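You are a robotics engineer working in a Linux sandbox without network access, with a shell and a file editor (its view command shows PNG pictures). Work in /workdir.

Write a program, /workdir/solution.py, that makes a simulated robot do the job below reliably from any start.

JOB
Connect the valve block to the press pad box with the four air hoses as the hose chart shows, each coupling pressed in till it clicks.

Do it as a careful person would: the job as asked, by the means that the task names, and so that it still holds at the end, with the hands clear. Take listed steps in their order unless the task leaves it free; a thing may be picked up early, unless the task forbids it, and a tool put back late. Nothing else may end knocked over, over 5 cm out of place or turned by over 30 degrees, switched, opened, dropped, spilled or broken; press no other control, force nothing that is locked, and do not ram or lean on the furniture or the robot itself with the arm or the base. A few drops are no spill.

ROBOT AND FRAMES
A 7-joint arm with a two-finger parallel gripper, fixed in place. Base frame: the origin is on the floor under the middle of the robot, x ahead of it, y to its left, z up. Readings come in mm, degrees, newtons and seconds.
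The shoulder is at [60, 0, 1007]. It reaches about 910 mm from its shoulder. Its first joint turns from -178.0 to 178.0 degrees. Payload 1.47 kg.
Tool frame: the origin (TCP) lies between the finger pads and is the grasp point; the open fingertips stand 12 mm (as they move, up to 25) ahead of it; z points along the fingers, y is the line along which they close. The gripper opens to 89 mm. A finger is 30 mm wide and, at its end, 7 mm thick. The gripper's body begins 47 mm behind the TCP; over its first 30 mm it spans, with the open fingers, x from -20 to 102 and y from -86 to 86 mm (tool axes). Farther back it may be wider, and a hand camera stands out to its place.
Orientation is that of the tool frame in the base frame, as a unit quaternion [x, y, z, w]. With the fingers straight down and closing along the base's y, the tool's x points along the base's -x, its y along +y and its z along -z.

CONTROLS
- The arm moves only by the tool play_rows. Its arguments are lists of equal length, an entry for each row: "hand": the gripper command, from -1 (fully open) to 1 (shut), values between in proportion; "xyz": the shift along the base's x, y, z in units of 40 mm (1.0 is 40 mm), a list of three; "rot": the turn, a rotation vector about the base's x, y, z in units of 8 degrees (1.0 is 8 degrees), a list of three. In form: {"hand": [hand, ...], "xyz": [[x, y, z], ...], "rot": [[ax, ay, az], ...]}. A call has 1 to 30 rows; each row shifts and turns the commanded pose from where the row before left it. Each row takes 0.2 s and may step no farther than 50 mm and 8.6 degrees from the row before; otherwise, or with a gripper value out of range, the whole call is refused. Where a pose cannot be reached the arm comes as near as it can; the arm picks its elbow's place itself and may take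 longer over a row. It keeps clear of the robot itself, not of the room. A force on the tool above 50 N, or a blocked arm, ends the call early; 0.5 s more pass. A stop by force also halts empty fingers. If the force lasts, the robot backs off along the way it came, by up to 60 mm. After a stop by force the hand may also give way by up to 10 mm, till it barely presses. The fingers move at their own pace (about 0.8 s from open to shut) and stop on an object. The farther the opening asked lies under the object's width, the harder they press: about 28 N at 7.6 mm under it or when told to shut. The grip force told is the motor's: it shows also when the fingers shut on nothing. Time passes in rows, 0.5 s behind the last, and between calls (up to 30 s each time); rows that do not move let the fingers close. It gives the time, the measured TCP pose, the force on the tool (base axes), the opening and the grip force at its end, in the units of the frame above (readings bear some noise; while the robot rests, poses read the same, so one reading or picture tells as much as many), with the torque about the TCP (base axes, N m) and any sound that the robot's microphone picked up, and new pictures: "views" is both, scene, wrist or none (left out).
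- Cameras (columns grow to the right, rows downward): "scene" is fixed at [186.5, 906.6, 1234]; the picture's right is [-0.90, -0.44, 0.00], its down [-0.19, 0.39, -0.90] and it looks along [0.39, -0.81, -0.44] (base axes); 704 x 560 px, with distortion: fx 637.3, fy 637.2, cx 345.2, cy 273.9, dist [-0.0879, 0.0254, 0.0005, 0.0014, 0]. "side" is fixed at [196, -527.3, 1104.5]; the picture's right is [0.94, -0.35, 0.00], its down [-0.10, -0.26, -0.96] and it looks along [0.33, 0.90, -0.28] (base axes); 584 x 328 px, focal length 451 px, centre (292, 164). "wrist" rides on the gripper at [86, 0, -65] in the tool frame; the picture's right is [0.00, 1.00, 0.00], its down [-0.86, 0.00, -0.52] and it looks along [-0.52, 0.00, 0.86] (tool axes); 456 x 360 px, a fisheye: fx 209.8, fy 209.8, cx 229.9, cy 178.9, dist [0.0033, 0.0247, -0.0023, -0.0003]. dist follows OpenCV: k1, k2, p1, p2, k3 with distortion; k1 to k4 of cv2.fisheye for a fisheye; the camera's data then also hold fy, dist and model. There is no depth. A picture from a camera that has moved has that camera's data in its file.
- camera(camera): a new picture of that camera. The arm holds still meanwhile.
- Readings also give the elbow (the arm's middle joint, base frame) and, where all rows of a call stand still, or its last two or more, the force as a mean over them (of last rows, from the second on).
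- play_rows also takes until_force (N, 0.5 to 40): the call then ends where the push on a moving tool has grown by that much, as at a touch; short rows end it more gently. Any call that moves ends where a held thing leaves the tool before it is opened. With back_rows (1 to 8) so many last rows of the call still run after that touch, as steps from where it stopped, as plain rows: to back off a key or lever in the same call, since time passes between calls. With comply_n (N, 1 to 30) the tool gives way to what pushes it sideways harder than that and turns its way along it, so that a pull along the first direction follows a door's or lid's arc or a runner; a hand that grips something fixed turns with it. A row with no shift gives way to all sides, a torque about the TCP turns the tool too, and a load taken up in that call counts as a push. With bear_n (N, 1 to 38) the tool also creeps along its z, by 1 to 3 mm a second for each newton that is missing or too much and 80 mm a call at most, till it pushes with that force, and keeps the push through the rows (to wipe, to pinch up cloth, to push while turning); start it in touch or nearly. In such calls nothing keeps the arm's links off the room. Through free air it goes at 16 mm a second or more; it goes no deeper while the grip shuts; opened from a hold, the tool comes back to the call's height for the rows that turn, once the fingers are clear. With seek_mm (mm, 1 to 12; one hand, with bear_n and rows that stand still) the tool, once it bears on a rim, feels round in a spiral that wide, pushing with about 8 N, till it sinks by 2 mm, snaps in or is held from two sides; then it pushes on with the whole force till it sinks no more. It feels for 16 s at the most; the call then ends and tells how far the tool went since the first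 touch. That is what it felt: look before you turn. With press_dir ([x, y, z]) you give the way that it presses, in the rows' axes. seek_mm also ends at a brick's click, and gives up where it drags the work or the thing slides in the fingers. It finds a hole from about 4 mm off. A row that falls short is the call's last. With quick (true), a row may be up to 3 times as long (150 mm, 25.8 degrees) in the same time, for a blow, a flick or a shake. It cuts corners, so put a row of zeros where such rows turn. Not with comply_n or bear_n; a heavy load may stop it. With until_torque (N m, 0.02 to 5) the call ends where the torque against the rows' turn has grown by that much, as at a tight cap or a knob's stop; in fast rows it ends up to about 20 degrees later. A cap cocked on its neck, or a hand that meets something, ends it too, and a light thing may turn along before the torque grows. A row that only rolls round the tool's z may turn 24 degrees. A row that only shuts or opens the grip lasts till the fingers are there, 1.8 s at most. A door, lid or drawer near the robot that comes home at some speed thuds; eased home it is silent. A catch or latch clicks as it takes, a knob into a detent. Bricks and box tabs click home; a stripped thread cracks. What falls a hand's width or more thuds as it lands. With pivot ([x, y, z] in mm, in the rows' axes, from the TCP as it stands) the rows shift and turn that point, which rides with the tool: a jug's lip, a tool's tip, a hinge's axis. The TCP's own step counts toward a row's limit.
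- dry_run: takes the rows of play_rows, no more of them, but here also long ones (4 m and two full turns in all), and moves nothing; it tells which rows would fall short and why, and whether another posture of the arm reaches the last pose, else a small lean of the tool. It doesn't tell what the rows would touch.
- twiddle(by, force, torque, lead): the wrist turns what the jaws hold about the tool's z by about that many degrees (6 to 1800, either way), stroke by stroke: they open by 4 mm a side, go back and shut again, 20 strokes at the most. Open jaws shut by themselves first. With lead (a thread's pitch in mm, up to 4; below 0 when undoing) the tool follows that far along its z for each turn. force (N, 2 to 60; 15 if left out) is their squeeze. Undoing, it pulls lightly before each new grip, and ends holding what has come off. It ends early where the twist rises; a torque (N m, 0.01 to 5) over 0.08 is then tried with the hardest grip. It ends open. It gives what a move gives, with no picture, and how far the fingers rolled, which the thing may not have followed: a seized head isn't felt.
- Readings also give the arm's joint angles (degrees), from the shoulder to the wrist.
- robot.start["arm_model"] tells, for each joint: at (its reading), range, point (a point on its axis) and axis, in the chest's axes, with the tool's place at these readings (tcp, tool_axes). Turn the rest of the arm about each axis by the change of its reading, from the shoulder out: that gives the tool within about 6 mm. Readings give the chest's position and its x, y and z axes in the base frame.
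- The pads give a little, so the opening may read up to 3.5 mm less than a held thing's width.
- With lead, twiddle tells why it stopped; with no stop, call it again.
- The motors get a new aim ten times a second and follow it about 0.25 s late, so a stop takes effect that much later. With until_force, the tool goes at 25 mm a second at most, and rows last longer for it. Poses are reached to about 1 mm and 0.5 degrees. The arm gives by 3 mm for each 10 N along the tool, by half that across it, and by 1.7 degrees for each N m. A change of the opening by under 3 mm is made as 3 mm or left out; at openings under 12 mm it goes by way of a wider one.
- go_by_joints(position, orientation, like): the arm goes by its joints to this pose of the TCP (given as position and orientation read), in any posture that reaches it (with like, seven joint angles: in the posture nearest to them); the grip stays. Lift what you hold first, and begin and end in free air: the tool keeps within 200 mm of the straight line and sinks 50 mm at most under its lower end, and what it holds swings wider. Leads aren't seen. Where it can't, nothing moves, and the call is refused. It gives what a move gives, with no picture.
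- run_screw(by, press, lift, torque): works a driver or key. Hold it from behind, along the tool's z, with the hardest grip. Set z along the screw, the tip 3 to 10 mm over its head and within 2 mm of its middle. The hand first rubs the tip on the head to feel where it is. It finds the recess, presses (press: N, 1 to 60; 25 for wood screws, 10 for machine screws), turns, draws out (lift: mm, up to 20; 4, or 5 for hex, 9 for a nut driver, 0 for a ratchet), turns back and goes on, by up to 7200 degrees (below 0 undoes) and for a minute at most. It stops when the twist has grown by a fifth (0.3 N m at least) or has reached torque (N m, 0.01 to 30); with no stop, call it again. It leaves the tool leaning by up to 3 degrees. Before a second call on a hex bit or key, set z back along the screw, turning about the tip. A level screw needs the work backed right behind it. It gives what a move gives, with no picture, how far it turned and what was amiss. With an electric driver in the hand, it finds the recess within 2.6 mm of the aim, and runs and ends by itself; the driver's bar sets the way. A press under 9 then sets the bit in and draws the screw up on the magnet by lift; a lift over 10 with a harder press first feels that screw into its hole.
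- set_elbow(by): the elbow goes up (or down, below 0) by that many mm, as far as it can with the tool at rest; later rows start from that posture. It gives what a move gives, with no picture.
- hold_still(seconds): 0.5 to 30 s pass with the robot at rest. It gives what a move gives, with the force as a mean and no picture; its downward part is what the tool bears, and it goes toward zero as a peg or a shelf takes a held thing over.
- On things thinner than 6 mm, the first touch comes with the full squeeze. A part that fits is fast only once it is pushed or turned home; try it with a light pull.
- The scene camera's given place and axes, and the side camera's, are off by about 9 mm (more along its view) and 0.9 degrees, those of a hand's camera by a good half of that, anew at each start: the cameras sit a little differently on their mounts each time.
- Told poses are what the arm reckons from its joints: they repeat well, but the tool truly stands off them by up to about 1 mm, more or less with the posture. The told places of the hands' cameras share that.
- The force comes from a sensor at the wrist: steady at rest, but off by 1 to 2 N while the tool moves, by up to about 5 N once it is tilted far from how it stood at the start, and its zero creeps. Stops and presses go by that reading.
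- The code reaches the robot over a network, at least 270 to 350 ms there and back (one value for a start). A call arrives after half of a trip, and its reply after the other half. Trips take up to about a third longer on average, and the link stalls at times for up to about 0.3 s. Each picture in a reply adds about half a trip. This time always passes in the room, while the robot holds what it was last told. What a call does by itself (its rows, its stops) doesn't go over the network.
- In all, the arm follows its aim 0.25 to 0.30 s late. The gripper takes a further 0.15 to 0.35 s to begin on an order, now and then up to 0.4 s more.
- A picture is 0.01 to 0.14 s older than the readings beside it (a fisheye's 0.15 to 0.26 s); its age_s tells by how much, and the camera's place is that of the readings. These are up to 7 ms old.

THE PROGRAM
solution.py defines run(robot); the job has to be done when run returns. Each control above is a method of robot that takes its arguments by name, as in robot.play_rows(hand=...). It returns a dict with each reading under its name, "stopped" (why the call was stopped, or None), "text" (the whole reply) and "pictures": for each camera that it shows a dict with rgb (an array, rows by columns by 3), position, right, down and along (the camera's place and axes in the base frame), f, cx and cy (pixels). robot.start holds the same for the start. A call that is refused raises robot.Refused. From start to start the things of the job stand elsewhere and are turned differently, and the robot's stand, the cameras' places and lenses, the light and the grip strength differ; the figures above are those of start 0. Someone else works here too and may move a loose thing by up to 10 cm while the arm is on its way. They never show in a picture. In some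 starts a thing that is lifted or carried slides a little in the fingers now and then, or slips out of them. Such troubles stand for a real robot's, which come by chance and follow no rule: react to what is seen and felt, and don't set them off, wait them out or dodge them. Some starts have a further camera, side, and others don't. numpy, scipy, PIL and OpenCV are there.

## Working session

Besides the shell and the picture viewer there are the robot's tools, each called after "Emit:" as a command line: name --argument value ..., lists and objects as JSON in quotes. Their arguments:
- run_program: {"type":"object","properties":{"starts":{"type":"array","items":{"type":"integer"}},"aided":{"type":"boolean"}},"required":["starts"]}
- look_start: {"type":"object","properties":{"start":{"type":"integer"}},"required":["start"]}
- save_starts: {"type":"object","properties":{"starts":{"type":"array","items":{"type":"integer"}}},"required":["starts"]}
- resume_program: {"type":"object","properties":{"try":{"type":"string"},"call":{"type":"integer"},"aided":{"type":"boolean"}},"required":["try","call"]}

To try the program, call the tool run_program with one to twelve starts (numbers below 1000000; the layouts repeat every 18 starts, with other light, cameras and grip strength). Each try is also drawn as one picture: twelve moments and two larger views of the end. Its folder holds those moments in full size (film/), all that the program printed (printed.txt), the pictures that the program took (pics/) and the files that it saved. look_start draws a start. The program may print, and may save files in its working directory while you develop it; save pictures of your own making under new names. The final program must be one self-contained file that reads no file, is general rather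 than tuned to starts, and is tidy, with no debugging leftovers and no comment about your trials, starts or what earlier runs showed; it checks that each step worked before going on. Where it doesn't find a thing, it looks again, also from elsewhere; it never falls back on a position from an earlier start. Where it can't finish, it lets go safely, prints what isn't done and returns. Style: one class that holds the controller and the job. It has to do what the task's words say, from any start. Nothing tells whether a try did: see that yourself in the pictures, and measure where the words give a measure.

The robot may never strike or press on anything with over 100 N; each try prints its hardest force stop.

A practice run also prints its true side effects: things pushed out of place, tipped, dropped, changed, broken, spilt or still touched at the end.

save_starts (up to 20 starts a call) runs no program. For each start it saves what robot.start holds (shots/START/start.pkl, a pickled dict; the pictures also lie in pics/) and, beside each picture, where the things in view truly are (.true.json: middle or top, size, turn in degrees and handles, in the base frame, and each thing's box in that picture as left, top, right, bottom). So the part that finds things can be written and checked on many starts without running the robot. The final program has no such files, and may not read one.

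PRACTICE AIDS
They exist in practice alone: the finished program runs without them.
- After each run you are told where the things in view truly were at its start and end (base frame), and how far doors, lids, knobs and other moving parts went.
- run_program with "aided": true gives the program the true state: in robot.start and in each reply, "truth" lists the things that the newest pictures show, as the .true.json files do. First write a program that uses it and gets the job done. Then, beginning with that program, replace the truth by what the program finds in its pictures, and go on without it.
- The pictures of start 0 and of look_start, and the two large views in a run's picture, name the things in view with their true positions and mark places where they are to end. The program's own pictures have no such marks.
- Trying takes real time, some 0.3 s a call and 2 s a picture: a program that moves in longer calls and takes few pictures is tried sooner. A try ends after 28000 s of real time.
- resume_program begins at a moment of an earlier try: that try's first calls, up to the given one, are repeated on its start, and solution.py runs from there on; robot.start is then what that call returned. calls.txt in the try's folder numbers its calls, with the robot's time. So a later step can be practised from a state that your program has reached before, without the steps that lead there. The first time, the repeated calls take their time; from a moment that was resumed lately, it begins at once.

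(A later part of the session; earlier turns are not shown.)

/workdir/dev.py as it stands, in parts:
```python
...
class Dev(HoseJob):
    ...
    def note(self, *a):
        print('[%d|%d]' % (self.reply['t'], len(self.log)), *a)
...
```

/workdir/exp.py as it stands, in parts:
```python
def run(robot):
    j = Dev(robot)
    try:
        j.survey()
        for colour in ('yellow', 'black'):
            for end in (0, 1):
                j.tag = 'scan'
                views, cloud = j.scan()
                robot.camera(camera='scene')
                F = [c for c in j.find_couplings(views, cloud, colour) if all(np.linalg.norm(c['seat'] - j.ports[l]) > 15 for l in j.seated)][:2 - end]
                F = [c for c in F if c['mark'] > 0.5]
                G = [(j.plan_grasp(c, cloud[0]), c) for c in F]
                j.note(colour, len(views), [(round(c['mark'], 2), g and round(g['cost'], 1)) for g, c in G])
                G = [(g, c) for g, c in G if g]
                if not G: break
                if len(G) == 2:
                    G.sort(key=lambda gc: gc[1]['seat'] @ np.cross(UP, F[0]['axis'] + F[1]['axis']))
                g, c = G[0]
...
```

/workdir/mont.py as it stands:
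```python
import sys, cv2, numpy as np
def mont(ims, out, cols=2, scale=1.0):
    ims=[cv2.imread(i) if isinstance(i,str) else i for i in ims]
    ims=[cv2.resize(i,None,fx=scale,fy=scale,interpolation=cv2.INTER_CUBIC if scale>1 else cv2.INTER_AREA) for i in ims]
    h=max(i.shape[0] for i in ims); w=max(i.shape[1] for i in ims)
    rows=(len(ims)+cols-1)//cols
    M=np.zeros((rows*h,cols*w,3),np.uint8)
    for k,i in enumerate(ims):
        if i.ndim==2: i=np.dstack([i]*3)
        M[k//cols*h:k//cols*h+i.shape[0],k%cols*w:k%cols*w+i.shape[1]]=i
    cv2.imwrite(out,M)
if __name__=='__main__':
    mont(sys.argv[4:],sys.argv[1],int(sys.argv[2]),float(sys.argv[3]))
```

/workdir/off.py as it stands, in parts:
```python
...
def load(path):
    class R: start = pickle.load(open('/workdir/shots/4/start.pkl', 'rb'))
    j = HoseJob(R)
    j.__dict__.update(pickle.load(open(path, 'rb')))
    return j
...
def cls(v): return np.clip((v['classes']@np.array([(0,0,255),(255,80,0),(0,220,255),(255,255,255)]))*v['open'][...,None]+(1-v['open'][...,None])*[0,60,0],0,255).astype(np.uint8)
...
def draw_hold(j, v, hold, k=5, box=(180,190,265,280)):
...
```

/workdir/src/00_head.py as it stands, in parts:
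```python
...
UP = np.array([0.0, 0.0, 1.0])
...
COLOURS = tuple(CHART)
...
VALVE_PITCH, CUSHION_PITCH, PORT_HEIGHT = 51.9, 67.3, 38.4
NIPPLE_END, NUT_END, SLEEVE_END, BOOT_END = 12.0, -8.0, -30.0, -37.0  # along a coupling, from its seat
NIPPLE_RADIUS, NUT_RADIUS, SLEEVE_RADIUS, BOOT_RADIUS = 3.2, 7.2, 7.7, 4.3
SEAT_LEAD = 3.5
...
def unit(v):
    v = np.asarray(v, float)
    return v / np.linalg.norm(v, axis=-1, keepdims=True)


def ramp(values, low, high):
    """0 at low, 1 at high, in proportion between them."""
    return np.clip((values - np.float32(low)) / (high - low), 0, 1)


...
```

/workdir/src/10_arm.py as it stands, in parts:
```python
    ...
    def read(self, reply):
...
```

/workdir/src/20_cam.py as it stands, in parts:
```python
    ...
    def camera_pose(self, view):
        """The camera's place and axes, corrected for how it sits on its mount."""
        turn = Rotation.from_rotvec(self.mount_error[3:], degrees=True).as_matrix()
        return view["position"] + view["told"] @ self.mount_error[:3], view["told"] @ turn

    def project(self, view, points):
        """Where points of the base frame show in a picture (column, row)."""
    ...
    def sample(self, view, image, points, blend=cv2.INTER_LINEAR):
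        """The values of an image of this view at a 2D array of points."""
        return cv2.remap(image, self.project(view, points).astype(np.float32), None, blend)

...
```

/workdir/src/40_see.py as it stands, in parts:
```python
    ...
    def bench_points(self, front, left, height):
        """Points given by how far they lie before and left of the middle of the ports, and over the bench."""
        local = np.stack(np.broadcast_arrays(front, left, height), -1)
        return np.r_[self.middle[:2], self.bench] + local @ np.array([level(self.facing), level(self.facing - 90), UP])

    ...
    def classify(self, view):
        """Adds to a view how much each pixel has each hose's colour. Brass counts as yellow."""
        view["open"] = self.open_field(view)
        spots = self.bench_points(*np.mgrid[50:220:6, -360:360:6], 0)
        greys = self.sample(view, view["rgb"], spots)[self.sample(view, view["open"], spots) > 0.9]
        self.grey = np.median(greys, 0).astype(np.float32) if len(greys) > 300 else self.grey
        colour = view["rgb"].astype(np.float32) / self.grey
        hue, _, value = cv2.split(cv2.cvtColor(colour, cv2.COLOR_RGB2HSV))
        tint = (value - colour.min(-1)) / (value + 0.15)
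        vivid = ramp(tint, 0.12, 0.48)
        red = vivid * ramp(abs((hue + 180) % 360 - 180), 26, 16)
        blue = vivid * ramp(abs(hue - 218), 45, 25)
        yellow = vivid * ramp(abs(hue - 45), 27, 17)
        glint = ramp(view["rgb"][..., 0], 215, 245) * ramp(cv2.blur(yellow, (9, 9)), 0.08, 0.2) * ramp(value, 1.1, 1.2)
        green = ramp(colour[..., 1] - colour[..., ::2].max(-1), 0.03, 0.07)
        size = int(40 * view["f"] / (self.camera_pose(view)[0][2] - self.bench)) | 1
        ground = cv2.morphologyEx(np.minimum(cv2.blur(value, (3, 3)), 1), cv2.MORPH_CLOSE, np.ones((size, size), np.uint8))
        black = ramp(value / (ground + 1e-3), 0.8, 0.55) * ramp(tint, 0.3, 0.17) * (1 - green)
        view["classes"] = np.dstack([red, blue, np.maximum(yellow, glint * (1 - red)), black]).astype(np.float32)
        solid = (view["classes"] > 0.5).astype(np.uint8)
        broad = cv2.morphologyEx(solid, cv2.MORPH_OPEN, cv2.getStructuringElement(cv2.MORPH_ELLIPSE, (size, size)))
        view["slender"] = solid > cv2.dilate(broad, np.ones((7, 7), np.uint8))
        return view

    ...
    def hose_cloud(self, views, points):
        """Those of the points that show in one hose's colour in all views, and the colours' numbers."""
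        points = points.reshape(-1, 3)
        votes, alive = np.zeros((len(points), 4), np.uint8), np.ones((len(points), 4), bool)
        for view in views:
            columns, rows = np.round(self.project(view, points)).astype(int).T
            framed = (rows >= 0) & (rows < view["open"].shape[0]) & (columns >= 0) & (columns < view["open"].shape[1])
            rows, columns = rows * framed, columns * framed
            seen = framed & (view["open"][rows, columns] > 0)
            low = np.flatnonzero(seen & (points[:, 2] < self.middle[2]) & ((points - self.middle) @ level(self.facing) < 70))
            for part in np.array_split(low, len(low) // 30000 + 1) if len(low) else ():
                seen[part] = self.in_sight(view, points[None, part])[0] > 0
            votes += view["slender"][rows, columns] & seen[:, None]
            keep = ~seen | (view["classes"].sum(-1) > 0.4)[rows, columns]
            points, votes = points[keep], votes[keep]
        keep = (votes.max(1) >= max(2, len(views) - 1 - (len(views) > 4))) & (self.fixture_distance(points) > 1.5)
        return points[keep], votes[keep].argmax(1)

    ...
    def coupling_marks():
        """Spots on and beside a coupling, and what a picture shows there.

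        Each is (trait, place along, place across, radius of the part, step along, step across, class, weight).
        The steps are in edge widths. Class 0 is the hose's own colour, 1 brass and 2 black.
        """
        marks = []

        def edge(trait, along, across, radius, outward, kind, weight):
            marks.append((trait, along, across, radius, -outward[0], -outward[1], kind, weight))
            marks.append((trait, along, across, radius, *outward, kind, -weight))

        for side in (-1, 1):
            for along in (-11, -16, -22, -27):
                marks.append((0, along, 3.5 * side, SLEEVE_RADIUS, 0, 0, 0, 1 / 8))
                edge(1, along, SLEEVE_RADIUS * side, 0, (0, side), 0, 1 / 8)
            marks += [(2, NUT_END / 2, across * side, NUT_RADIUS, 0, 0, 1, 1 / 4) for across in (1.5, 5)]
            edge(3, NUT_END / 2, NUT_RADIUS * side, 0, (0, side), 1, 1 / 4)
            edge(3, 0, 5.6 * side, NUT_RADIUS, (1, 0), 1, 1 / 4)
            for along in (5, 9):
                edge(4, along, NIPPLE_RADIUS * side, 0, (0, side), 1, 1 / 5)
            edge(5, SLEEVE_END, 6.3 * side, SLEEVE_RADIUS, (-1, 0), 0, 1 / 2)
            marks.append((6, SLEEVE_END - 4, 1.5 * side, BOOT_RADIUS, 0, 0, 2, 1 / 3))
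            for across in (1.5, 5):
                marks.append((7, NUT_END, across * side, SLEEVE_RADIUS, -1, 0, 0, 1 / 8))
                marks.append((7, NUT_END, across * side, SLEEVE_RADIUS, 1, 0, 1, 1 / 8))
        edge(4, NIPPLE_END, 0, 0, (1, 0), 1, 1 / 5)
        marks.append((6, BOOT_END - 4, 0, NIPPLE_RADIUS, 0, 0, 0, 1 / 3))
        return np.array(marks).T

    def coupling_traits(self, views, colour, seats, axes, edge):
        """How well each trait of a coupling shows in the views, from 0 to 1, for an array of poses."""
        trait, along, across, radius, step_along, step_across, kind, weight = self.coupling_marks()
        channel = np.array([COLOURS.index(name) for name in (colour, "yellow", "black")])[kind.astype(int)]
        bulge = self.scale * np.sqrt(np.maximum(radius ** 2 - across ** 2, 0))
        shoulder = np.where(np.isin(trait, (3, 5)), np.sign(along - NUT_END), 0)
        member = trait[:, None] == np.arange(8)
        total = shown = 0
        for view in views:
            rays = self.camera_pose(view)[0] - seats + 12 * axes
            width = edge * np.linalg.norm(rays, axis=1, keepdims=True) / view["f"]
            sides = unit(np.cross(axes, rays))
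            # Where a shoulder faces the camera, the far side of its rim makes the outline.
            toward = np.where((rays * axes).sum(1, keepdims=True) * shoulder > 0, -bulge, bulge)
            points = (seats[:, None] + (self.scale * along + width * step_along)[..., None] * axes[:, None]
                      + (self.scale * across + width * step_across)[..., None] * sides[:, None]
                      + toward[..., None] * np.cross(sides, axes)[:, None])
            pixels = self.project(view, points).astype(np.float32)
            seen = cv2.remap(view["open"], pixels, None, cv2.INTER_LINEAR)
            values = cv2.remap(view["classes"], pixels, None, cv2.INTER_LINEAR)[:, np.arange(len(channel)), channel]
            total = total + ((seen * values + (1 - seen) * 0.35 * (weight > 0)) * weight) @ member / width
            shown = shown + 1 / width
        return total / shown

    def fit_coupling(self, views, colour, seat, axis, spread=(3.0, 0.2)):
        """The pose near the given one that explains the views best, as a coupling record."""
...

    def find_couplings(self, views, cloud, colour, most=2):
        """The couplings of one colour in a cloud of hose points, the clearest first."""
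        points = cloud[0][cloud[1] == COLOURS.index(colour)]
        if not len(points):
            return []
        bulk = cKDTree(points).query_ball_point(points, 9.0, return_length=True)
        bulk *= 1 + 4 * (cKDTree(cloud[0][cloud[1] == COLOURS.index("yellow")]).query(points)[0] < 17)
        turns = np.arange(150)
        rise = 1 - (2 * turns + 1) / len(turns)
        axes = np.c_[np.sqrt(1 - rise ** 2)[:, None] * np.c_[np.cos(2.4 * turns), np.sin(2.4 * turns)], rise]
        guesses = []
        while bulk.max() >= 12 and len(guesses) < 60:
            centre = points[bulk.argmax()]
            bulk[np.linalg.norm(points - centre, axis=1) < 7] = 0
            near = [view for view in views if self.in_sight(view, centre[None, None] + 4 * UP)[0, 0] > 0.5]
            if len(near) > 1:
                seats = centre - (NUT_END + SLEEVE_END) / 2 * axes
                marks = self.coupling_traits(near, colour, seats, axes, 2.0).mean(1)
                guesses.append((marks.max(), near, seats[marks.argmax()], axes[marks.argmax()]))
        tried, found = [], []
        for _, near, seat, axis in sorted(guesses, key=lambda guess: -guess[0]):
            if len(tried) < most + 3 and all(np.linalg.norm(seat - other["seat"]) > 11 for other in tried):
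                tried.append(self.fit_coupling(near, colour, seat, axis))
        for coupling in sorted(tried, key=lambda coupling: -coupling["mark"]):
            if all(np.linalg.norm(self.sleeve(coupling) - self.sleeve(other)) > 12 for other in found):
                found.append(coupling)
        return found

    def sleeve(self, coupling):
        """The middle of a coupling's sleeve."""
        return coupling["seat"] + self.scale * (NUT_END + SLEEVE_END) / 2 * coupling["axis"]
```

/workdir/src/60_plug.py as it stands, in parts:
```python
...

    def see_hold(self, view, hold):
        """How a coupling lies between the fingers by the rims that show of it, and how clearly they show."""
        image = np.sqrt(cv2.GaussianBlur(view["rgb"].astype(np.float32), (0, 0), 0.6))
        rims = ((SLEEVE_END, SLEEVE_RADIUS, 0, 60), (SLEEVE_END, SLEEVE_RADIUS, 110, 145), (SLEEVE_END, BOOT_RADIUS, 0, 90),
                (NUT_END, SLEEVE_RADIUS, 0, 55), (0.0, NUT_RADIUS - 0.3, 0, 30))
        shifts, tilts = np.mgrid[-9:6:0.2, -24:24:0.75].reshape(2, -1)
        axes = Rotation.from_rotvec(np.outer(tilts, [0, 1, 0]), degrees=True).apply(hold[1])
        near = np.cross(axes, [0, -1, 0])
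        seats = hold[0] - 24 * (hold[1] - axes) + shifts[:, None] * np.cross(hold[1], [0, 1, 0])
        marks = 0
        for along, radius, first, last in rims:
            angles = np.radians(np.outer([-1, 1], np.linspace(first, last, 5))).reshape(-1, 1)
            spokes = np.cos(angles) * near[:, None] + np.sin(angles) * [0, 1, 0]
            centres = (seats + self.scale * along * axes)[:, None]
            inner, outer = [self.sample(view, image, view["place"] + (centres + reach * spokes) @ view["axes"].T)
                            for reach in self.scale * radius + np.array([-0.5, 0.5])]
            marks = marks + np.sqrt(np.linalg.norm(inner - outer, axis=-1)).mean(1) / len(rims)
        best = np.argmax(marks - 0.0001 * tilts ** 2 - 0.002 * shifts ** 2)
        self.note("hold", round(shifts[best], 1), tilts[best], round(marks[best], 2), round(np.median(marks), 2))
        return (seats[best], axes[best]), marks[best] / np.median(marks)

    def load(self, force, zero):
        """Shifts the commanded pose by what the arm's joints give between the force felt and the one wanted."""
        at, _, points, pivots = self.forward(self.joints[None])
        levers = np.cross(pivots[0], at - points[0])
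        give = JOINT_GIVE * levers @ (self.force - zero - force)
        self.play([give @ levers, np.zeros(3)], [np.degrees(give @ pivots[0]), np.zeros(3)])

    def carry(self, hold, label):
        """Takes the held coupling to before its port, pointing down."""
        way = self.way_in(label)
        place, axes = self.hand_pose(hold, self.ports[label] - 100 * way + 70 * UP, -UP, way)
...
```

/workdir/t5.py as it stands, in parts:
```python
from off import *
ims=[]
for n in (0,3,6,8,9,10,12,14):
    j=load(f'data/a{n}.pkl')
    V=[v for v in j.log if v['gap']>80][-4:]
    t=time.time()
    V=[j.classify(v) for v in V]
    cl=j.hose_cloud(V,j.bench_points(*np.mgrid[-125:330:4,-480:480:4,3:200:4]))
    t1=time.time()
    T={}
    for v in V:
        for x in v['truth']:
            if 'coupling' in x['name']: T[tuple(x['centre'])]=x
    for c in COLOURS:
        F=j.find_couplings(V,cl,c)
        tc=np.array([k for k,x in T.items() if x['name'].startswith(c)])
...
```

View /workdir/v/a.png

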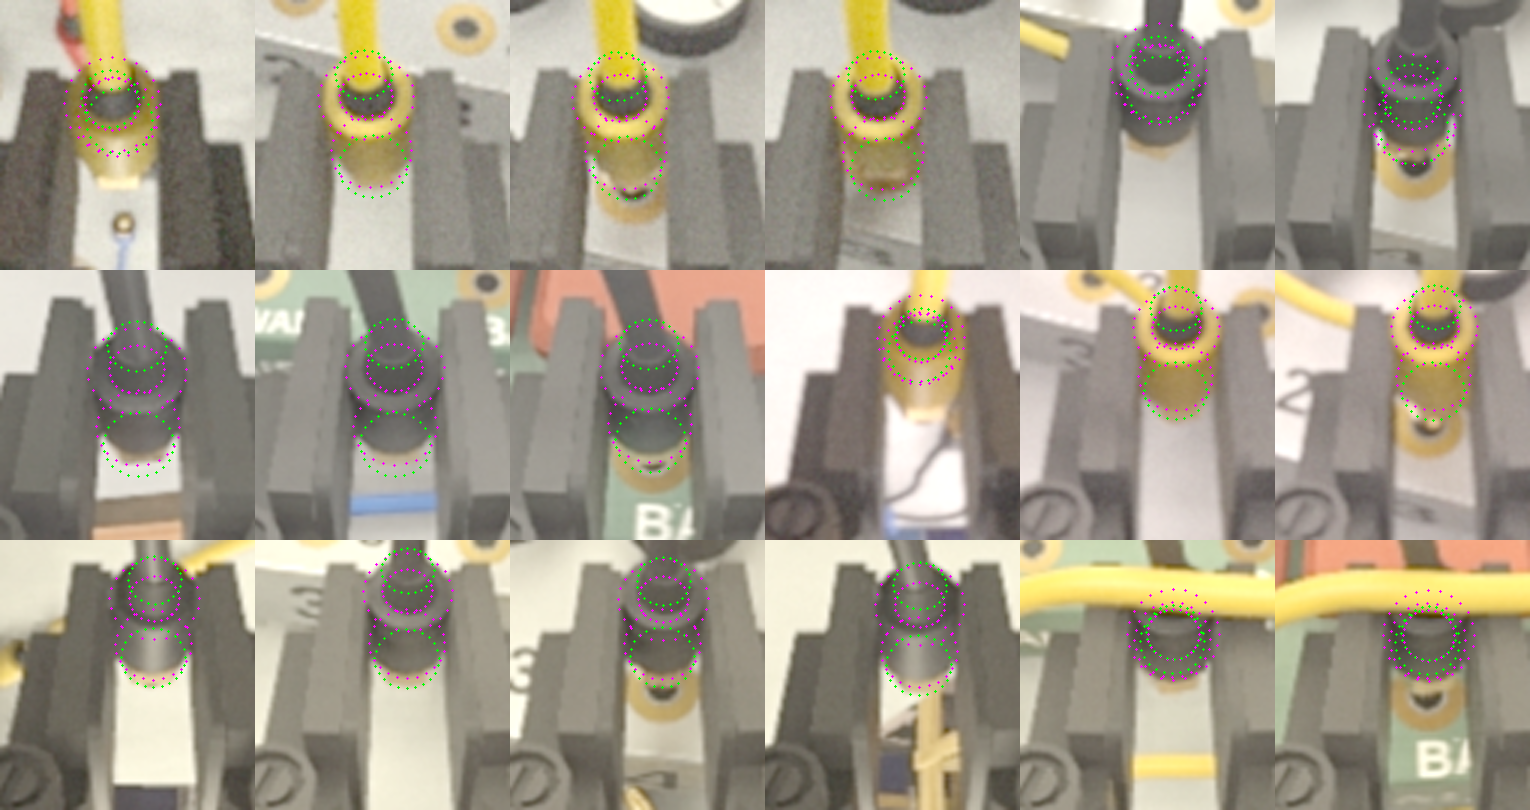

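```bash
cd /workdir && cat >> off.py <<'E'
def draw_coupling(j, v, c, k=5, half=36):
    m=j.project(v,c['seat']-12*c['axis']).round().astype(int); o=m-half
    im=cv2.warpAffine(v['rgb'][...,::-1],np.array([[k,0,-k*o[0]],[0,k,-k*o[1]]],float),(2*half*k,)*2,flags=cv2.INTER_CUBIC)
    a=c['axis']; ray=j.camera_pose(v)[0]-c['seat']; s=unit(np.cross(a,ray)); n=np.cross(s,a); t=np.radians(np.arange(-90,91,30))[:,None]
    for al,r in ((NIPPLE_END,3.2),(0,6.9),(NUT_END,7.7),(SLEEVE_END,7.7),(BOOT_END,4.3)):
        for p in j.project(v,c['seat']+j.scale*(al*a+r*(np.cos(t)*n+np.sin(t)*s))):
            cv2.circle(im,tuple(((p-o)*k).round().astype(int).tolist()),1,(0,255,0),-1)
    return im
def truth_c(v,p): return min((np.array(t['centre']) for t in v['truth'] if 'coupl' in t['name']),key=lambda c:np.linalg.norm(c-p))
E
cat > t6.py <<'E'
from off import *
ims=[]
for n,k,col in ((8,10,'yellow'),(8,22,'yellow'),(12,10,'yellow'),(4,34,'black'),(4,46,'black'),(0,38,'black')):
    j=load(f'runs/012_start{n}/log.pkl')
    V=[j.classify(v) for v in j.log[k:k+3]]
    h=j.log[k+3]; a=h['axes']@h['hold'][1]
    c0=truth_c(V[2],h['place']+h['axes']@h['hold'][0]+30*h['axes'][:,2]-20*UP)
    c=j.fit_coupling(V,col,c0+12.5*a,a,(2,.12))
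    e=c0-(c['seat']-12.5*j.scale*c['axis'])
    print(n,col,round(c['mark'],2),'err along',round(e@a,1),e,j.scale)
    ims+=[draw_coupling(j,V[2],c,4),draw_coupling(j,V[2],dict(c,seat=c0+12.5*j.scale*c['axis']),4)]
mont(ims,'v/a.png',6)
E
python3 t6.py
```

```text
8 yellow 0.81 err along -1.1 [ 0.84  0.84 -0.82] 1.0328635599141494
8 yellow 0.85 err along -2.0 [1.76 0.28 1.06] 1.0328635599141494
12 yellow 0.82 err along -1.5 [ 0.31  1.5  -1.57] 1.023434250024455
4 black 0.68 err along -1.5 [-0.22 -1.55  0.07] 1.000320127880069
4 black 0.65 err along -1.9 [ 0.07 -2.05  0.07] 1.000320127880069
0 black 0.71 err along -1.2 [0.76 0.15 1.79] 0.9868406652822691
```

View /workdir/v/a.png

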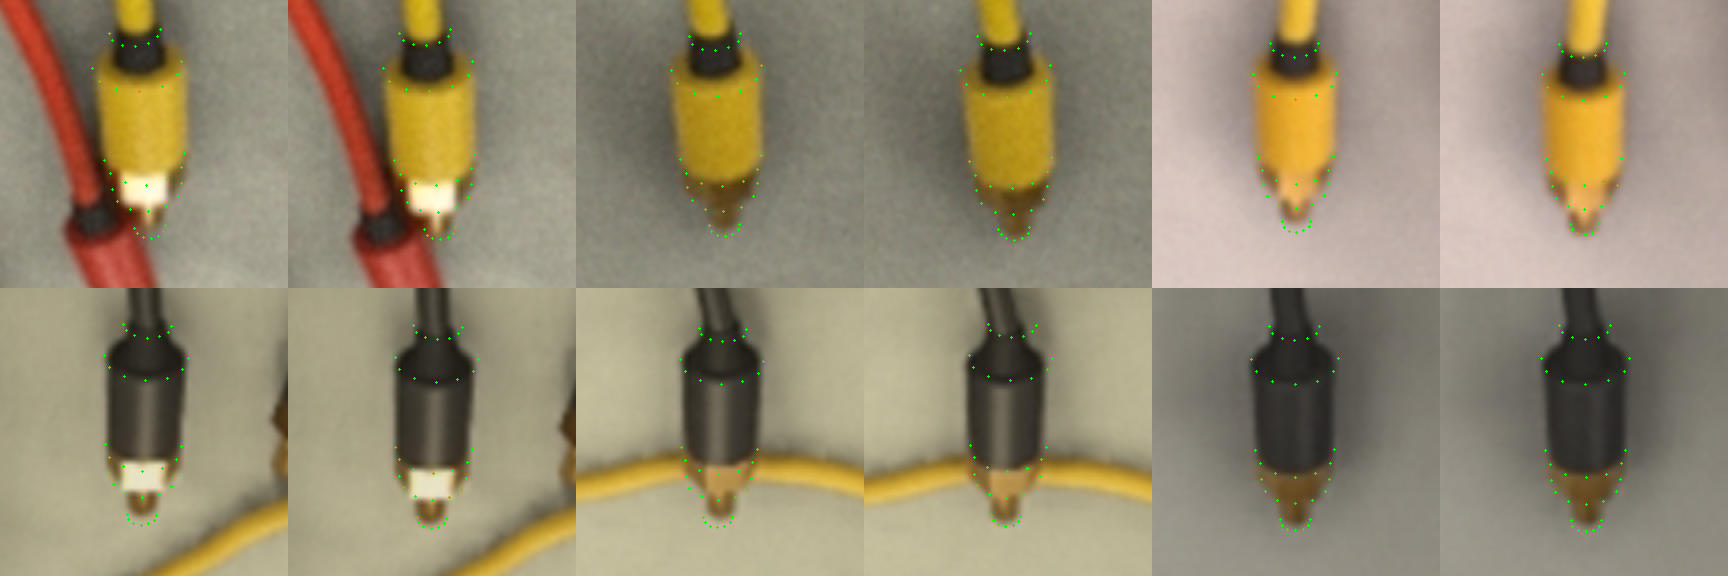

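```bash
cd /workdir && cat > t7.py <<'E'
from off import *
P=0
for n,k,col in ((8,10,'yellow'),(8,22,'yellow'),(12,10,'yellow'),(4,34,'black'),(4,46,'black'),(0,38,'black')):
    j=load(f'runs/012_start{n}/log.pkl')
    V=[j.classify(v) for v in j.log[k:k+3]]
    h=j.log[k+3]; a=h['axes']@h['hold'][1]
    c0=truth_c(V[2],h['place']+h['axes']@h['hold'][0]+30*h['axes'][:,2]-20*UP)
    c=j.fit_coupling(V,col,c0+12.5*a,a,(2,.12))
    e=(c0-(c['seat']-12.5*j.scale*c['axis']))@a
    d=np.arange(-4,5.)
    P=P+j.coupling_traits(V,col,c['seat']+(e+d)[:,None]*a,np.tile(a,(9,1)),1.2).T/3
    print(round(e,1),round(c['mark'],2))
    if n==12 or k==38: print(P); P=0
E
python3 t7.py
python3 - <<'E'
s=open('/workdir/src/60_plug.py').read()
a=s.index('    def see_hold'); b=s.index('    def load(self')
s=s[:a]+'''    def see_hold(self, view, hold):
        """How a coupling lies between the fingers: so that its parts divide the picture into the evenest patches."""
        eye = (self.camera_pose(view)[0] - view["place"]) @ view["axes"]
        rear = hold[0] + self.scale * SLEEVE_END * hold[1]
        down, across = np.mgrid[-8:22:0.45, -5.6:5.7:0.8]
        window = rear + down[..., None] * unit(np.cross(rear - eye, [0, 1, 0])) + across[..., None] * [0, 1, 0]
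        tones = np.sqrt(self.sample(view, view["rgb"].astype(np.float32), view["place"] + window @ view["axes"].T))
        tones = (tones - 0.6 * tones.mean(-1, keepdims=True)).reshape(-1, 3)
        tones -= tones.mean(0)
        rays = (window - eye).reshape(-1, 3)
        shifts, tilts = np.mgrid[-5:5.1:0.3, -21:21.1:1].reshape(2, -1)
        axes = Rotation.from_rotvec(np.outer(tilts, [0, 1, 0]), degrees=True).apply(hold[1])
        near = np.cross(axes, [0, 1, 0])
        seats = hold[0] - 24 * (hold[1] - axes) + shifts[:, None] * near
        rims = []
        for along, radius in ((BOOT_END, NIPPLE_RADIUS), (SLEEVE_END, BOOT_RADIUS), (SLEEVE_END, SLEEVE_RADIUS),
                              (NUT_END, SLEEVE_RADIUS), (0, NUT_RADIUS)):
            centres = seats + self.scale * along * axes - eye
            depth = (centres * axes).sum(1, keepdims=True) / (axes @ rays.T)
            down = depth * (near @ rays.T) - (centres * near).sum(1, keepdims=True)
            inside = np.hypot(down, depth * rays[:, 1] + eye[1]) < self.scale * radius
            rims.append((inside, down < 0, np.abs(depth * rays[:, 1] + eye[1]) < self.scale * radius))
        parts = [inside | above & within for inside, above, within in rims]
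        patches = np.select([*parts[:2], rims[2][0], rims[2][1], *parts[3:]], range(1, 7))
        explained = sum((((patches == i) @ tones) ** 2).sum(1) / ((patches == i).sum(1) + 1) for i in range(7))
        misfit = np.log(1 - explained / (tones ** 2).sum())
        best = np.argmin(misfit + 0.0005 * tilts ** 2 + 0.01 * shifts ** 2)
        self.note("hold", round(shifts[best], 1), tilts[best], round(misfit[best], 2), round(np.median(misfit), 2))
        return (seats[best], axes[best]), misfit[best]

'''+s[b:]
open('/workdir/src/60_plug.py','w').write(s)
s=open('/workdir/src/00_head.py').read()
s=s.replace('12.0, -8.0, -30.0, -37.0','12.0, -8.5, -30.0, -37.0').replace('3.2, 7.2, 7.7, 4.3','3.2, 7.0, 7.55, 4.3')
open('/workdir/src/00_head.py','w').write(s)
E
cat > t8.py <<'E'
from off import *
ims=[]
for n,ks in ((8,(13,14,15,16)),(0,(30,31,41,42,43)),(12,(13,15,16)),(4,(37,38,39,49,50,51))):
    j=load(f'runs/012_start{n}/log.pkl')
    for k in ks:
        v=j.log[k]; h,m=j.see_hold(v,(v['hold'][0]-1.7*v['hold'][1],v['hold'][1]))
        t=min((t for t in v['truth'] if 'coupl' in t['name']),key=lambda t:np.linalg.norm(t['centre']-v['place']))
        c=(np.array(t['centre'])-v['place'])@v['axes']-(h[0]-12.5*h[1])
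        print('   ',n,k,'truth err along/near/y',round(c@h[1],1),round(c@np.cross(h[1],[0,1,0]),1),round(c[1],1),'tilt',t['tilt'],round(np.degrees(np.arccos(-(v['axes']@h[1])[2]))))
        ims.append(draw_hold(j,v,h,3))
mont(ims,'v/a.png',6)
E
python3 t8.py | paste - -
```

```text
-1.1 0.81
-2.0 0.85
-1.5 0.82
[[1.   1.   1.   1.   1.   1.   1.   0.99 0.99]
 [0.73 0.77 0.8  0.79 0.79 0.79 0.79 0.79 0.79]
 [0.99 0.97 0.94 0.91 0.85 0.78 0.7  0.58 0.51]
 [0.38 0.43 0.47 0.48 0.49 0.47 0.41 0.34 0.3 ]
 [0.25 0.3  0.35 0.4  0.47 0.52 0.53 0.45 0.35]
 [0.   0.   0.   0.1  0.35 0.57 0.54 0.31 0.1 ]
 [0.35 0.6  0.92 1.   1.   1.   0.85 0.61 0.35]
 [1.   1.   0.99 0.99 0.97 0.95 0.92 0.87 0.8 ]]
-1.5 0.68
-1.9 0.65
-1.2 0.71
[[ 1.    1.    1.    1.    1.    0.97  0.87  0.78  0.75]
 [ 0.6   0.68  0.7   0.7   0.7   0.69  0.68  0.68  0.67]
 [ 0.33  0.48  0.65  0.74  0.76  0.73  0.66  0.53  0.41]
 [ 0.01  0.07  0.15  0.21  0.21  0.17  0.15  0.17  0.18]
 [ 0.14  0.2   0.27  0.38  0.48  0.54  0.52  0.44  0.33]
 [ 0.05  0.03  0.01 -0.    0.15  0.49  0.46  0.13  0.  ]
 [ 1.    1.    1.    1.    1.    1.    1.    1.    1.  ]
 [ 0.49  0.53  0.6   0.62  0.52  0.42  0.38  0.37  0.35]]
hold -0.2 -1.0 -1.11 -0.63	    8 13 truth err along/near/y 0.2 -0.1 0.4 tilt 90 91
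hold -0.5 -1.0 -1.22 -0.65	    8 14 truth err along/near/y -0.9 -1.5 0.0 tilt 1 1
hold -0.2 -4.0 -0.77 -0.41	    8 15 truth err along/near/y -0.6 -2.5 0.3 tilt 1 4
hold 0.7 -4.0 -1.25 -0.64	    8 16 truth err along/near/y -1.4 -4.0 -0.4 tilt 3 5
hold 0.4 2.0 -1.16 -0.78	    0 30 truth err along/near/y 1.5 -0.4 -0.6 tilt 2 2
hold -0.2 3.0 -0.77 -0.62	    0 31 truth err along/near/y 1.0 0.5 -0.7 tilt 2 3
hold 1.6 2.0 -1.42 -0.81	    0 41 truth err along/near/y -0.5 0.7 0.1 tilt 72 70
hold 1.3 1.0 -1.18 -0.74	    0 42 truth err along/near/y -0.2 0.8 -0.8 tilt 1 1
hold 1.3 2.0 -0.94 -0.6	    0 43 truth err along/near/y -0.2 0.3 -0.6 tilt 1 2
hold -0.5 -1.0 -0.94 -0.56	    12 13 truth err along/near/y 0.2 -1.3 0.3 tilt 91 91
hold -0.8 -1.0 -1.22 -0.62	    12 15 truth err along/near/y -0.4 -0.4 0.8 tilt 2 1
hold -0.8 -3.0 -0.7 -0.25	    12 16 truth err along/near/y -0.4 -0.9 -0.1 tilt 2 3
hold 0.7 3.0 -1.48 -0.93	    4 37 truth err along/near/y -0.4 -0.5 -0.4 tilt 90 88
hold 0.7 3.0 -1.35 -0.83	    4 38 truth err along/near/y 0.4 -0.2 -0.2 tilt 1 3
hold 0.1 3.0 -1.0 -0.68	    4 39 truth err along/near/y 0.7 0.2 -0.3 tilt 1 3
hold 1.0 3.0 -0.77 -0.49	    4 49 truth err along/near/y -0.3 -0.4 -0.1 tilt 91 88
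hold -1.4 -9.0 -1.45 -0.6	    4 50 truth err along/near/y -0.2 0.2 0.6 tilt 1 9
hold -2.0 -7.0 -1.38 -0.62	    4 51 truth err along/near/y 0.0 0.8 0.3 tilt 1 7
```

```bash
cd /workdir && cat > t6.py <<'E'
from off import *
for n,ks in ((8,(15,16,17)),(12,(16,17,18)),(4,(39,40,41,51,52,53)),(0,(43,44,45))):
    j=load(f'runs/012_start{n}/log.pkl')
    for k in ks:
        v=j.log[k]; h=(v['hold'][0]-1.7*v['hold'][1],v['hold'][1])
        t=min((t for t in v['truth'] if 'coupl' in t['name'] and t['tilt']<30),key=lambda t:np.linalg.norm(t['centre']-v['place']))
        p=min(v['ports'].values(),key=lambda p:np.linalg.norm(p-t['centre']))
        print(n,k,'told',v['place']+v['axes']@(h[0]-12.5*h[1])-p,'true',t['centre']-p,t['tilt'],'told axis',np.degrees(v['axes']@h[1])[:2],v['joints'])
E
python3 t6.py
```

```text
8 15 told [-0.17  0.47 33.2 ] true [ 1.74  0.24 33.63] 1 told axis [-0.48 -0.05] [ 34.9  53.7  -6.6 108.7  32.8 -49.5  -5.4]
8 16 told [-2.82 -0.28 16.43] true [-0.26  0.24 17.63] 3 told axis [-0.63 -0.32] [ 34.2  55.9  -6.3 108.3  30.8 -50.9  -4.2]
8 17 told [-56.52  -2.08  40.03] true [-0.26  0.24 17.63] 3 told axis [-0.63 -0.32] [ 36.3  47.5  -4.6 121.6  32.4 -56.3  -3.5]
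12 16 told [-0.36 -0.7  33.13] true [ 0.71 -0.52 33.42] 2 told axis [0.02 0.02] [ 47.2  53.   -5.7 107.1  45.4 -49.8 -11.6]
12 17 told [-3.27  0.04 15.89] true [-0.29  0.48 16.42] 4 told axis [-0.76 -0.89] [ 47.3  55.   -5.8 106.5  45.  -49.9 -11.3]
12 18 told [-56.92  -4.59  38.94] true [-0.29  0.48 16.42] 4 told axis [-0.94 -0.42] [ 49.7  46.9  -3.4 118.8  46.8 -54.8  -9.8]
4 39 told [-0.91 -0.41 33.31] true [-0.63 -0.07 32.63] 1 told axis [0.09 0.5 ] [ -28.3   46.7   52.   124.1 -163.4   50.9  137. ]
4 40 told [-2.77 -0.62 18.38] true [-1.63 -1.07 17.63] 5 told axis [-0.6  -0.22] [ -27.3   48.4   50.8  123.6 -163.8   51.5  136.3]
4 41 told [-55.02 -12.41  41.8 ] true [-1.63 -1.07 17.63] 5 told axis [-0.58 -0.15] [ -33.3   39.    56.5  135.8 -161.    54.2  140.1]
4 51 told [-0.11 -0.13 33.55] true [-0.36 -0.4  33.47] 1 told axis [ 0.29 -0.03] [-10.   46.6   7.6 132.2  -4.  -66.1  -5.8]
4 52 told [-2.88 -0.04 17.51] true [-2.36 -0.4  17.47] 5 told axis [-0.85 -0.27] [ -9.7  48.7   7.2 131.4  -4.2 -66.4  -6. ]
4 53 told [-57.05  -1.31  41.13] true [-1.36  0.6  17.47] 4 told axis [-0.27 -0.33] [-10.5  42.2   6.9 143.7  -4.8 -72.6  -5.9]
0 43 told [-0.87  0.24 33.12] true [-2.16  0.72 33.29] 1 told axis [ 0.03 -0.1 ] [ 24.   45.2 -11.8 135.4   5.1 -67.1   9. ]
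0 44 told [ 1.19 -0.02 11.92] true [-0.16 -0.28 12.29] 1 told axis [-0.95 -0.13] [ 23.2  48.6 -11.2 133.3   4.7 -67.3   9.3]
0 45 told [-54.95  -7.38  35.87] true [-0.16 -0.28 12.29] 1 told axis [-1.12 -0.05] [ 24.4  41.5 -11.  146.1   5.3 -73.    8.7]
```

```bash
cd /workdir && python3 - <<'E'
s=open('src/40_see.py').read()
s=s.replace("edge(5, SLEEVE_END, 6.3","edge(5, SLEEVE_END + 1.5, 6.3")
s=s.replace('''            marks.append((6, SLEEVE_END - 4, 1.5 * side, BOOT_RADIUS, 0, 0, 2, 1 / 3))
''','''            marks += [(6, SLEEVE_END - 4, 1.5 * side, BOOT_RADIUS, 0, 0, kind, weight) for kind, weight in ((2, 1 / 3), (1, -1 / 3))]
''')
s=s.replace('''                tried.append(self.fit_coupling(near, colour, seat, axis))
''','''                fits = [self.fit_coupling(near, colour, *pose) for pose in ((seat, axis), (seat + SLEEVE_END * axis, -axis))]
                tried.append(max(fits, key=lambda coupling: coupling["mark"]))
''')
s=s.replace('''all(np.linalg.norm(seat - other["seat"]) > 11 for other in tried)''','''all(np.linalg.norm(seat - 19 * axis - self.sleeve(other)) > 13 for other in tried)''')
s=s.replace("len(tried) < most + 3","len(tried) < 6").replace(", colour, most=2)",", colour)")
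open('src/40_see.py','w').write(s)
E
python3 t7.py | grep -v '\['
cat > t9.py <<'E'
"""detector check on every scan of the given runs"""
from off import *
for r in sys.argv[1:]:
    a,n=r.split('_'); j=load(f'runs/{int(a):03d}_start{n}/log.pkl')
    for tag,g in itertools.groupby(enumerate(j.log),lambda kv:kv[1]['tag']):
        g=list(g)
        if not tag.startswith('scan'): continue
        j.ports=g[0][1]['ports']; V=[j.classify(v) for k,v in g]
        cl=j.hose_cloud(V,j.bench_points(*np.mgrid[-140:330:4,-520:520:4,3:280:4]))
        T={tuple(x['centre']):x for v in V for x in v['truth'] if 'coupling' in x['name']}
        out=[]
        for c in COLOURS:
            tc=np.array([k for k,x in T.items() if x['name'].startswith(c)]+[(0,0,0)])
            out.append(c[:3]+' '+' '.join('%.2f/%.0f'%(f['mark'],np.linalg.norm(tc-(f['seat']-12.5*f['axis']),axis=1).min()) for f in j.find_couplings(V,cl,c)[:3]))
        print(r,g[0][0],' | '.join(out))
E
python3 t9.py 12_4 12_0
```

```text
0.5 0.82
-0.7 0.86
-0.1 0.85
-0.3 0.71
-0.2 0.69
-0.0 0.74
12_4 6 red 0.70/1 0.70/1 0.42/111 | blu 0.59/1 0.58/1 0.25/204 | yel 0.66/6 0.65/3 0.53/223 | bla 0.74/1 0.72/1 0.38/163
12_4 18 red 0.69/0 0.60/0 0.41/53 | blu 0.58/1 0.57/1 0.25/205 | yel 0.65/6 0.64/2 0.52/131 | bla 0.73/1 0.71/1 0.49/209
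12_4 30 red  | blu 0.58/2 0.42/12 | yel 0.73/3 0.66/4 | bla 0.74/1 0.72/1 0.53/80
12_4 42 red  | blu 0.54/1 0.53/1 0.20/42 | yel 0.69/1 0.68/2 | bla 0.68/1 0.63/2 0.49/144
12_0 6 red 0.78/2 0.77/1 0.46/82 | blu 0.64/1 0.64/1 0.27/60 | yel 0.75/1 0.74/1 | bla 0.71/2 0.70/1
12_0 18 red 0.74/1 0.74/2 0.44/194 | blu 0.65/1 0.65/1 0.26/59 | yel 0.74/1 0.63/4 | bla 0.72/1 0.70/2 0.52/161
12_0 34 red 0.74/2 0.74/1 0.45/197 | blu 0.69/1 0.67/1 | yel 0.75/2 0.65/2 | bla 0.82/2 0.68/2 0.52/42
```

```bash
cd /workdir && cat > t6.py <<'E'
from off import *
j=load('runs/012_start4/log.pkl'); V=[j.classify(v) for v in j.log[6:10]]
cl=j.hose_cloud(V,j.bench_points(*np.mgrid[-140:330:4,-520:520:4,3:280:4]))
ims=[]
for col in ('yellow','blue'):
    F=j.find_couplings(V,cl,col)
    for f in F[:3]: print(f['seat'],f['axis'],f['traits'])
    c=F[0]
    print(j.fit_coupling(V,col,c['seat']-30*c['axis'],-c['axis']))
    for v in V[:3]+[j.classify(j.log[12])]:
        ims+=[draw_coupling(j,v,c,4,28),draw_coupling(j,dict(v,rgb=cls(v)[...,::-1]),c,4,28)]
mont(ims,'v/a.png',8)
E
python3 t6.py
```

```text
[489.88 184.06 731.74] [-0.52  0.86 -0.  ] [ 0.89  0.83  0.93  0.71  0.66  0.41 -0.17  0.97]
[542.52 181.94 731.24] [ 0.51 -0.86 -0.05] [ 0.94  0.91  0.74  0.58  0.61  0.52 -0.01  0.89]
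[382.26 351.19 713.65] [ 0.25 -0.35 -0.9 ] [0.79 0.49 0.86 0.46 0.38 0.35 0.02 0.87]
{'colour': 'yellow', 'seat': array([505.68, 158.21, 731.55]), 'axis': array([ 0.54, -0.84, -0.02]), 'mark': np.float64(0.6514036775572647), 'traits': array([0.96, 0.91, 0.75, 0.6 , 0.51, 0.62, 0.  , 0.87])}
[483.41  37.46 731.55] [-0.48  0.88 -0.02] [0.87 0.76 0.49 0.46 0.43 0.51 0.74 0.5 ]
[455.94  21.53 731.47] [-0.38  0.92 -0.03] [0.84 0.75 0.51 0.44 0.39 0.49 0.7  0.49]
[ 578.27 -147.32  736.28] [-0.87  0.4   0.3 ] [0.42 0.34 0.   0.   0.   0.26 0.65 0.3 ]
{'colour': 'blue', 'seat': array([499.99,   4.39, 727.33]), 'axis': array([ 0.38, -0.86, -0.33]), 'mark': np.float64(0.3077115566992611), 'traits': array([0.87, 0.82, 0.  , 0.  , 0.  , 0.38, 0.05, 0.34])}
```

View /workdir/v/a.png

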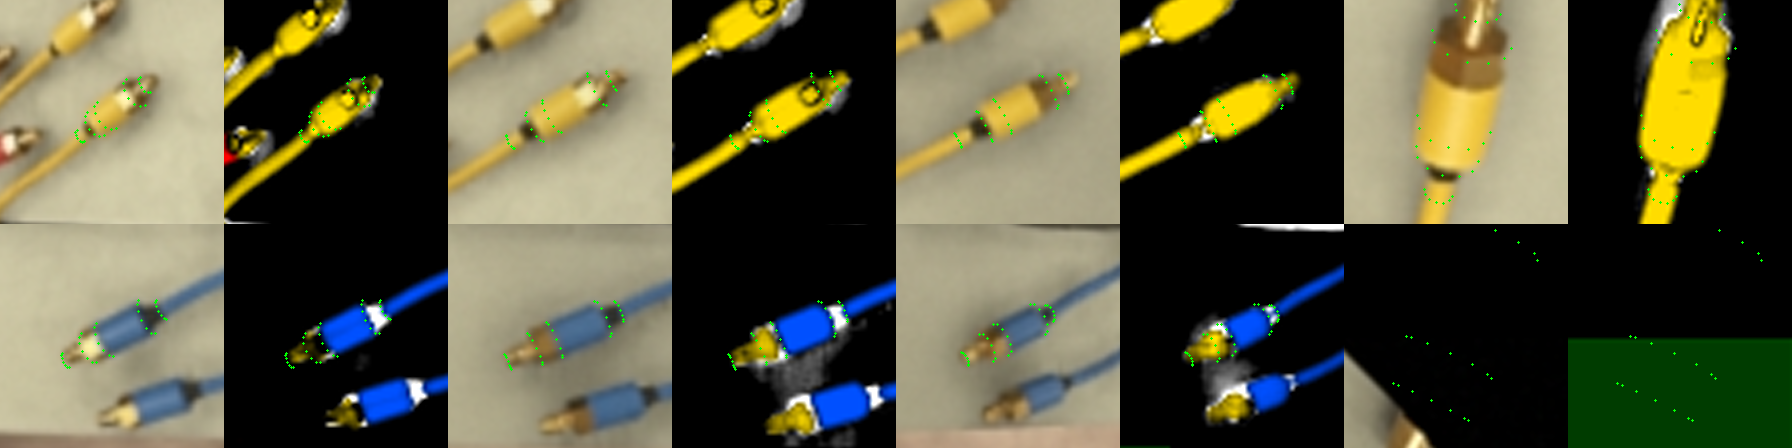

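```bash
cd /workdir && python3 - <<'E'
s=open('src/40_see.py').read()
s=s.replace('''            marks += [(6, SLEEVE_END - 4, 1.5 * side, BOOT_RADIUS, 0, 0, kind, weight) for kind, weight in ((2, 1 / 3), (1, -1 / 3))]
''','''            marks.append((6, SLEEVE_END - 4.5, 1.5 * side, BOOT_RADIUS, 0, 0, 2, 1 / 2))
''')
s=s.replace('''        marks.append((6, BOOT_END - 4, 0, NIPPLE_RADIUS, 0, 0, 0, 1 / 3))
''','''        for beyond in (5, 9, 13):
            marks += [(8, BOOT_END - beyond, 0, 0, 0, 0, 0, 1 / 3), (8, NIPPLE_END + beyond, 0, 0, 0, 0, 0, -1 / 4)]
''')
s=s.replace("np.arange(8)","np.arange(9)")
s=s.replace('''np.array([COLOURS.index(name) for name in (colour, "yellow", "black")])''','''np.array([COLOURS.index(colour), COLOURS.index("yellow"), len(COLOURS)])''')
s=s.replace("1 brass and 2 black","1 brass and 2 anything dark")
s=s.replace('''        black = ramp(value / (ground + 1e-3), 0.8, 0.55) * ramp(tint, 0.3, 0.17) * (1 - green)
        view["classes"] = np.dstack([red, blue, np.maximum(yellow, glint * (1 - red)), black]).astype(np.float32)
        solid = (view["classes"] > 0.5).astype(np.uint8)''','''        dark = ramp(value / (ground + 1e-3), 0.8, 0.55)
        black = dark * ramp(tint, 0.3, 0.17) * (1 - green)
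        view["classes"] = np.dstack([red, blue, np.maximum(yellow, glint * (1 - red)), black, dark]).astype(np.float32)
        solid = (view["classes"][..., :4] > 0.5).astype(np.uint8)''')
s=s.replace('(view["classes"].sum(-1) > 0.4)','(view["classes"][..., :4].sum(-1) > 0.4)')
s=s.replace('''glint = ramp(view["rgb"][..., 0], 215, 245) * ramp(cv2.blur(yellow, (9, 9)), 0.08, 0.2) * ramp(value, 1.1, 1.2)''','''glint = ramp(value / (cv2.medianBlur(view["rgb"][..., 0], 21) / self.grey[0] + 1e-3), 1.08, 1.2) * ramp(value, 1.05, 1.15)
        glint *= ramp(cv2.blur(yellow, (9, 9)), 0.04, 0.12) * np.maximum(ramp(tint, 0.04, 0.12), ramp(view["rgb"][..., 0], 225, 245))''')
open('src/40_see.py','w').write(s)
E
python3 t9.py 12_4 12_0; python3 t5.py | grep -v time | cut -c1-60 | paste - - - -
```

```text
12_4 6 red 0.78/1 0.78/1 0.44/103 | blu 0.65/1 0.63/1 0.25/134 | yel 0.81/1 0.80/2 0.59/205 | bla 0.80/1 0.78/1 0.45/162
12_4 18 red 0.77/1 0.70/1 0.51/44 | blu 0.64/1 0.63/1 0.26/204 | yel 0.80/1 0.80/2 0.53/233 | bla 0.78/1 0.77/1 0.48/193
12_4 30 red  | blu 0.63/2 0.48/1 0.33/21 | yel 0.84/3 0.80/1 0.58/42 | bla 0.78/1 0.76/1 0.59/83
12_4 42 red  | blu 0.60/1 0.59/1 0.28/42 | yel 0.83/1 0.75/2 | bla 0.73/1 0.67/2 0.50/70
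12_0 6 red 0.84/1 0.83/1 0.44/68 | blu 0.72/1 0.72/1 | yel 0.89/1 0.89/1 | bla 0.77/1 0.76/2
12_0 18 red 0.81/1 0.79/1 0.49/194 | blu 0.73/1 0.72/1 | yel 0.87/2 0.80/4 0.54/95 | bla 0.77/1 0.76/2 0.53/163
12_0 34 red 0.81/1 0.79/2 0.47/196 | blu 0.74/1 0.73/1 | yel 0.87/2 0.80/3 0.55/96 | bla 0.85/2 0.70/2 0.54/48
0 red 0.89 e1.3 t90 | 0.87 e0.1 t90 | 0.42 e79.5 t76 | 0.37 	0 blue 0.81 e1.4 t88 | 0.78 e1.5 t90	0 yellow 0.92 e1.0 t91 | 0.92 e1.2 t91	0 black 0.81 e1.2 t90 | 0.80 e1.5 t88
3 red 0.88 e1.4 t90 | 0.87 e1.3 t91 | 0.40 e225.9 t75	3 blue 0.81 e1.5 t90 | 0.81 e1.1 t90	3 yellow 0.90 e0.5 t90 | 0.90 e1.2 t90 | 0.58 e23.2 t151	3 black 0.82 e1.3 t91 | 0.77 e1.1 t89 | 0.49 e213.2 t127 | 0
6 red 0.94 e0.8 t89 | 0.94 e0.9 t90 | 0.52 e142.3 t92 | 0.43	6 blue 0.91 e1.8 t90 | 0.90 e1.2 t88	6 yellow 0.90 e1.0 t88 | 0.88 e2.8 t93 | 0.72 e44.8 t93 | 0.	6 black 0.94 e1.3 t90 | 0.88 e1.0 t90 | 0.47 e116.3 t116
8 red 0.90 e1.0 t89 | 0.89 e1.3 t90	8 blue 0.77 e1.0 t89 | 0.76 e1.7 t89 | 0.40 e521.7 t60	8 yellow 0.88 e1.2 t91 | 0.87 e1.0 t89	8 black 0.90 e1.2 t90 | 0.88 e1.2 t90 | 0.48 e171.7 t94
9 red 0.87 e0.5 t90 | 0.84 e1.7 t92 | 0.47 e43.7 t91	9 blue 0.81 e0.6 t89 | 0.78 e0.7 t89	9 yellow 0.90 e1.0 t91 | 0.89 e0.7 t91	9 black 0.89 e0.8 t90 | 0.87 e0.5 t90 | 0.50 e154.0 t146
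10 red 0.93 e0.4 t90 | 0.89 e1.2 t90	10 blue 0.92 e0.6 t89 | 0.91 e0.7 t89	10 yellow 0.93 e0.8 t90 | 0.89 e0.4 t90 | 0.63 e255.2 t156	10 black 0.77 e0.7 t88 | 0.75 e1.0 t89
12 red 0.78 e1.2 t90 | 0.77 e1.4 t90 | 0.41 e135.9 t89 | 0.3	12 blue 0.71 e1.3 t88 | 0.71 e1.3 t89 | 0.39 e23.4 t150	12 yellow 0.84 e1.3 t91 | 0.78 e1.3 t91 | 0.56 e102.3 t168	12 black 0.82 e1.5 t89 | 0.82 e1.2 t90 | 0.48 e137.1 t107
14 red 0.87 e0.9 t90 | 0.77 e1.0 t90 | 0.54 e40.8 t90 | 0.48	14 blue 0.85 e1.2 t89 | 0.83 e1.7 t89	14 yellow 0.94 e0.9 t90 | 0.93 e0.9 t90 | 0.57 e435.1 t71	14 black 0.87 e2.8 t90 | 0.80 e2.3 t89
```

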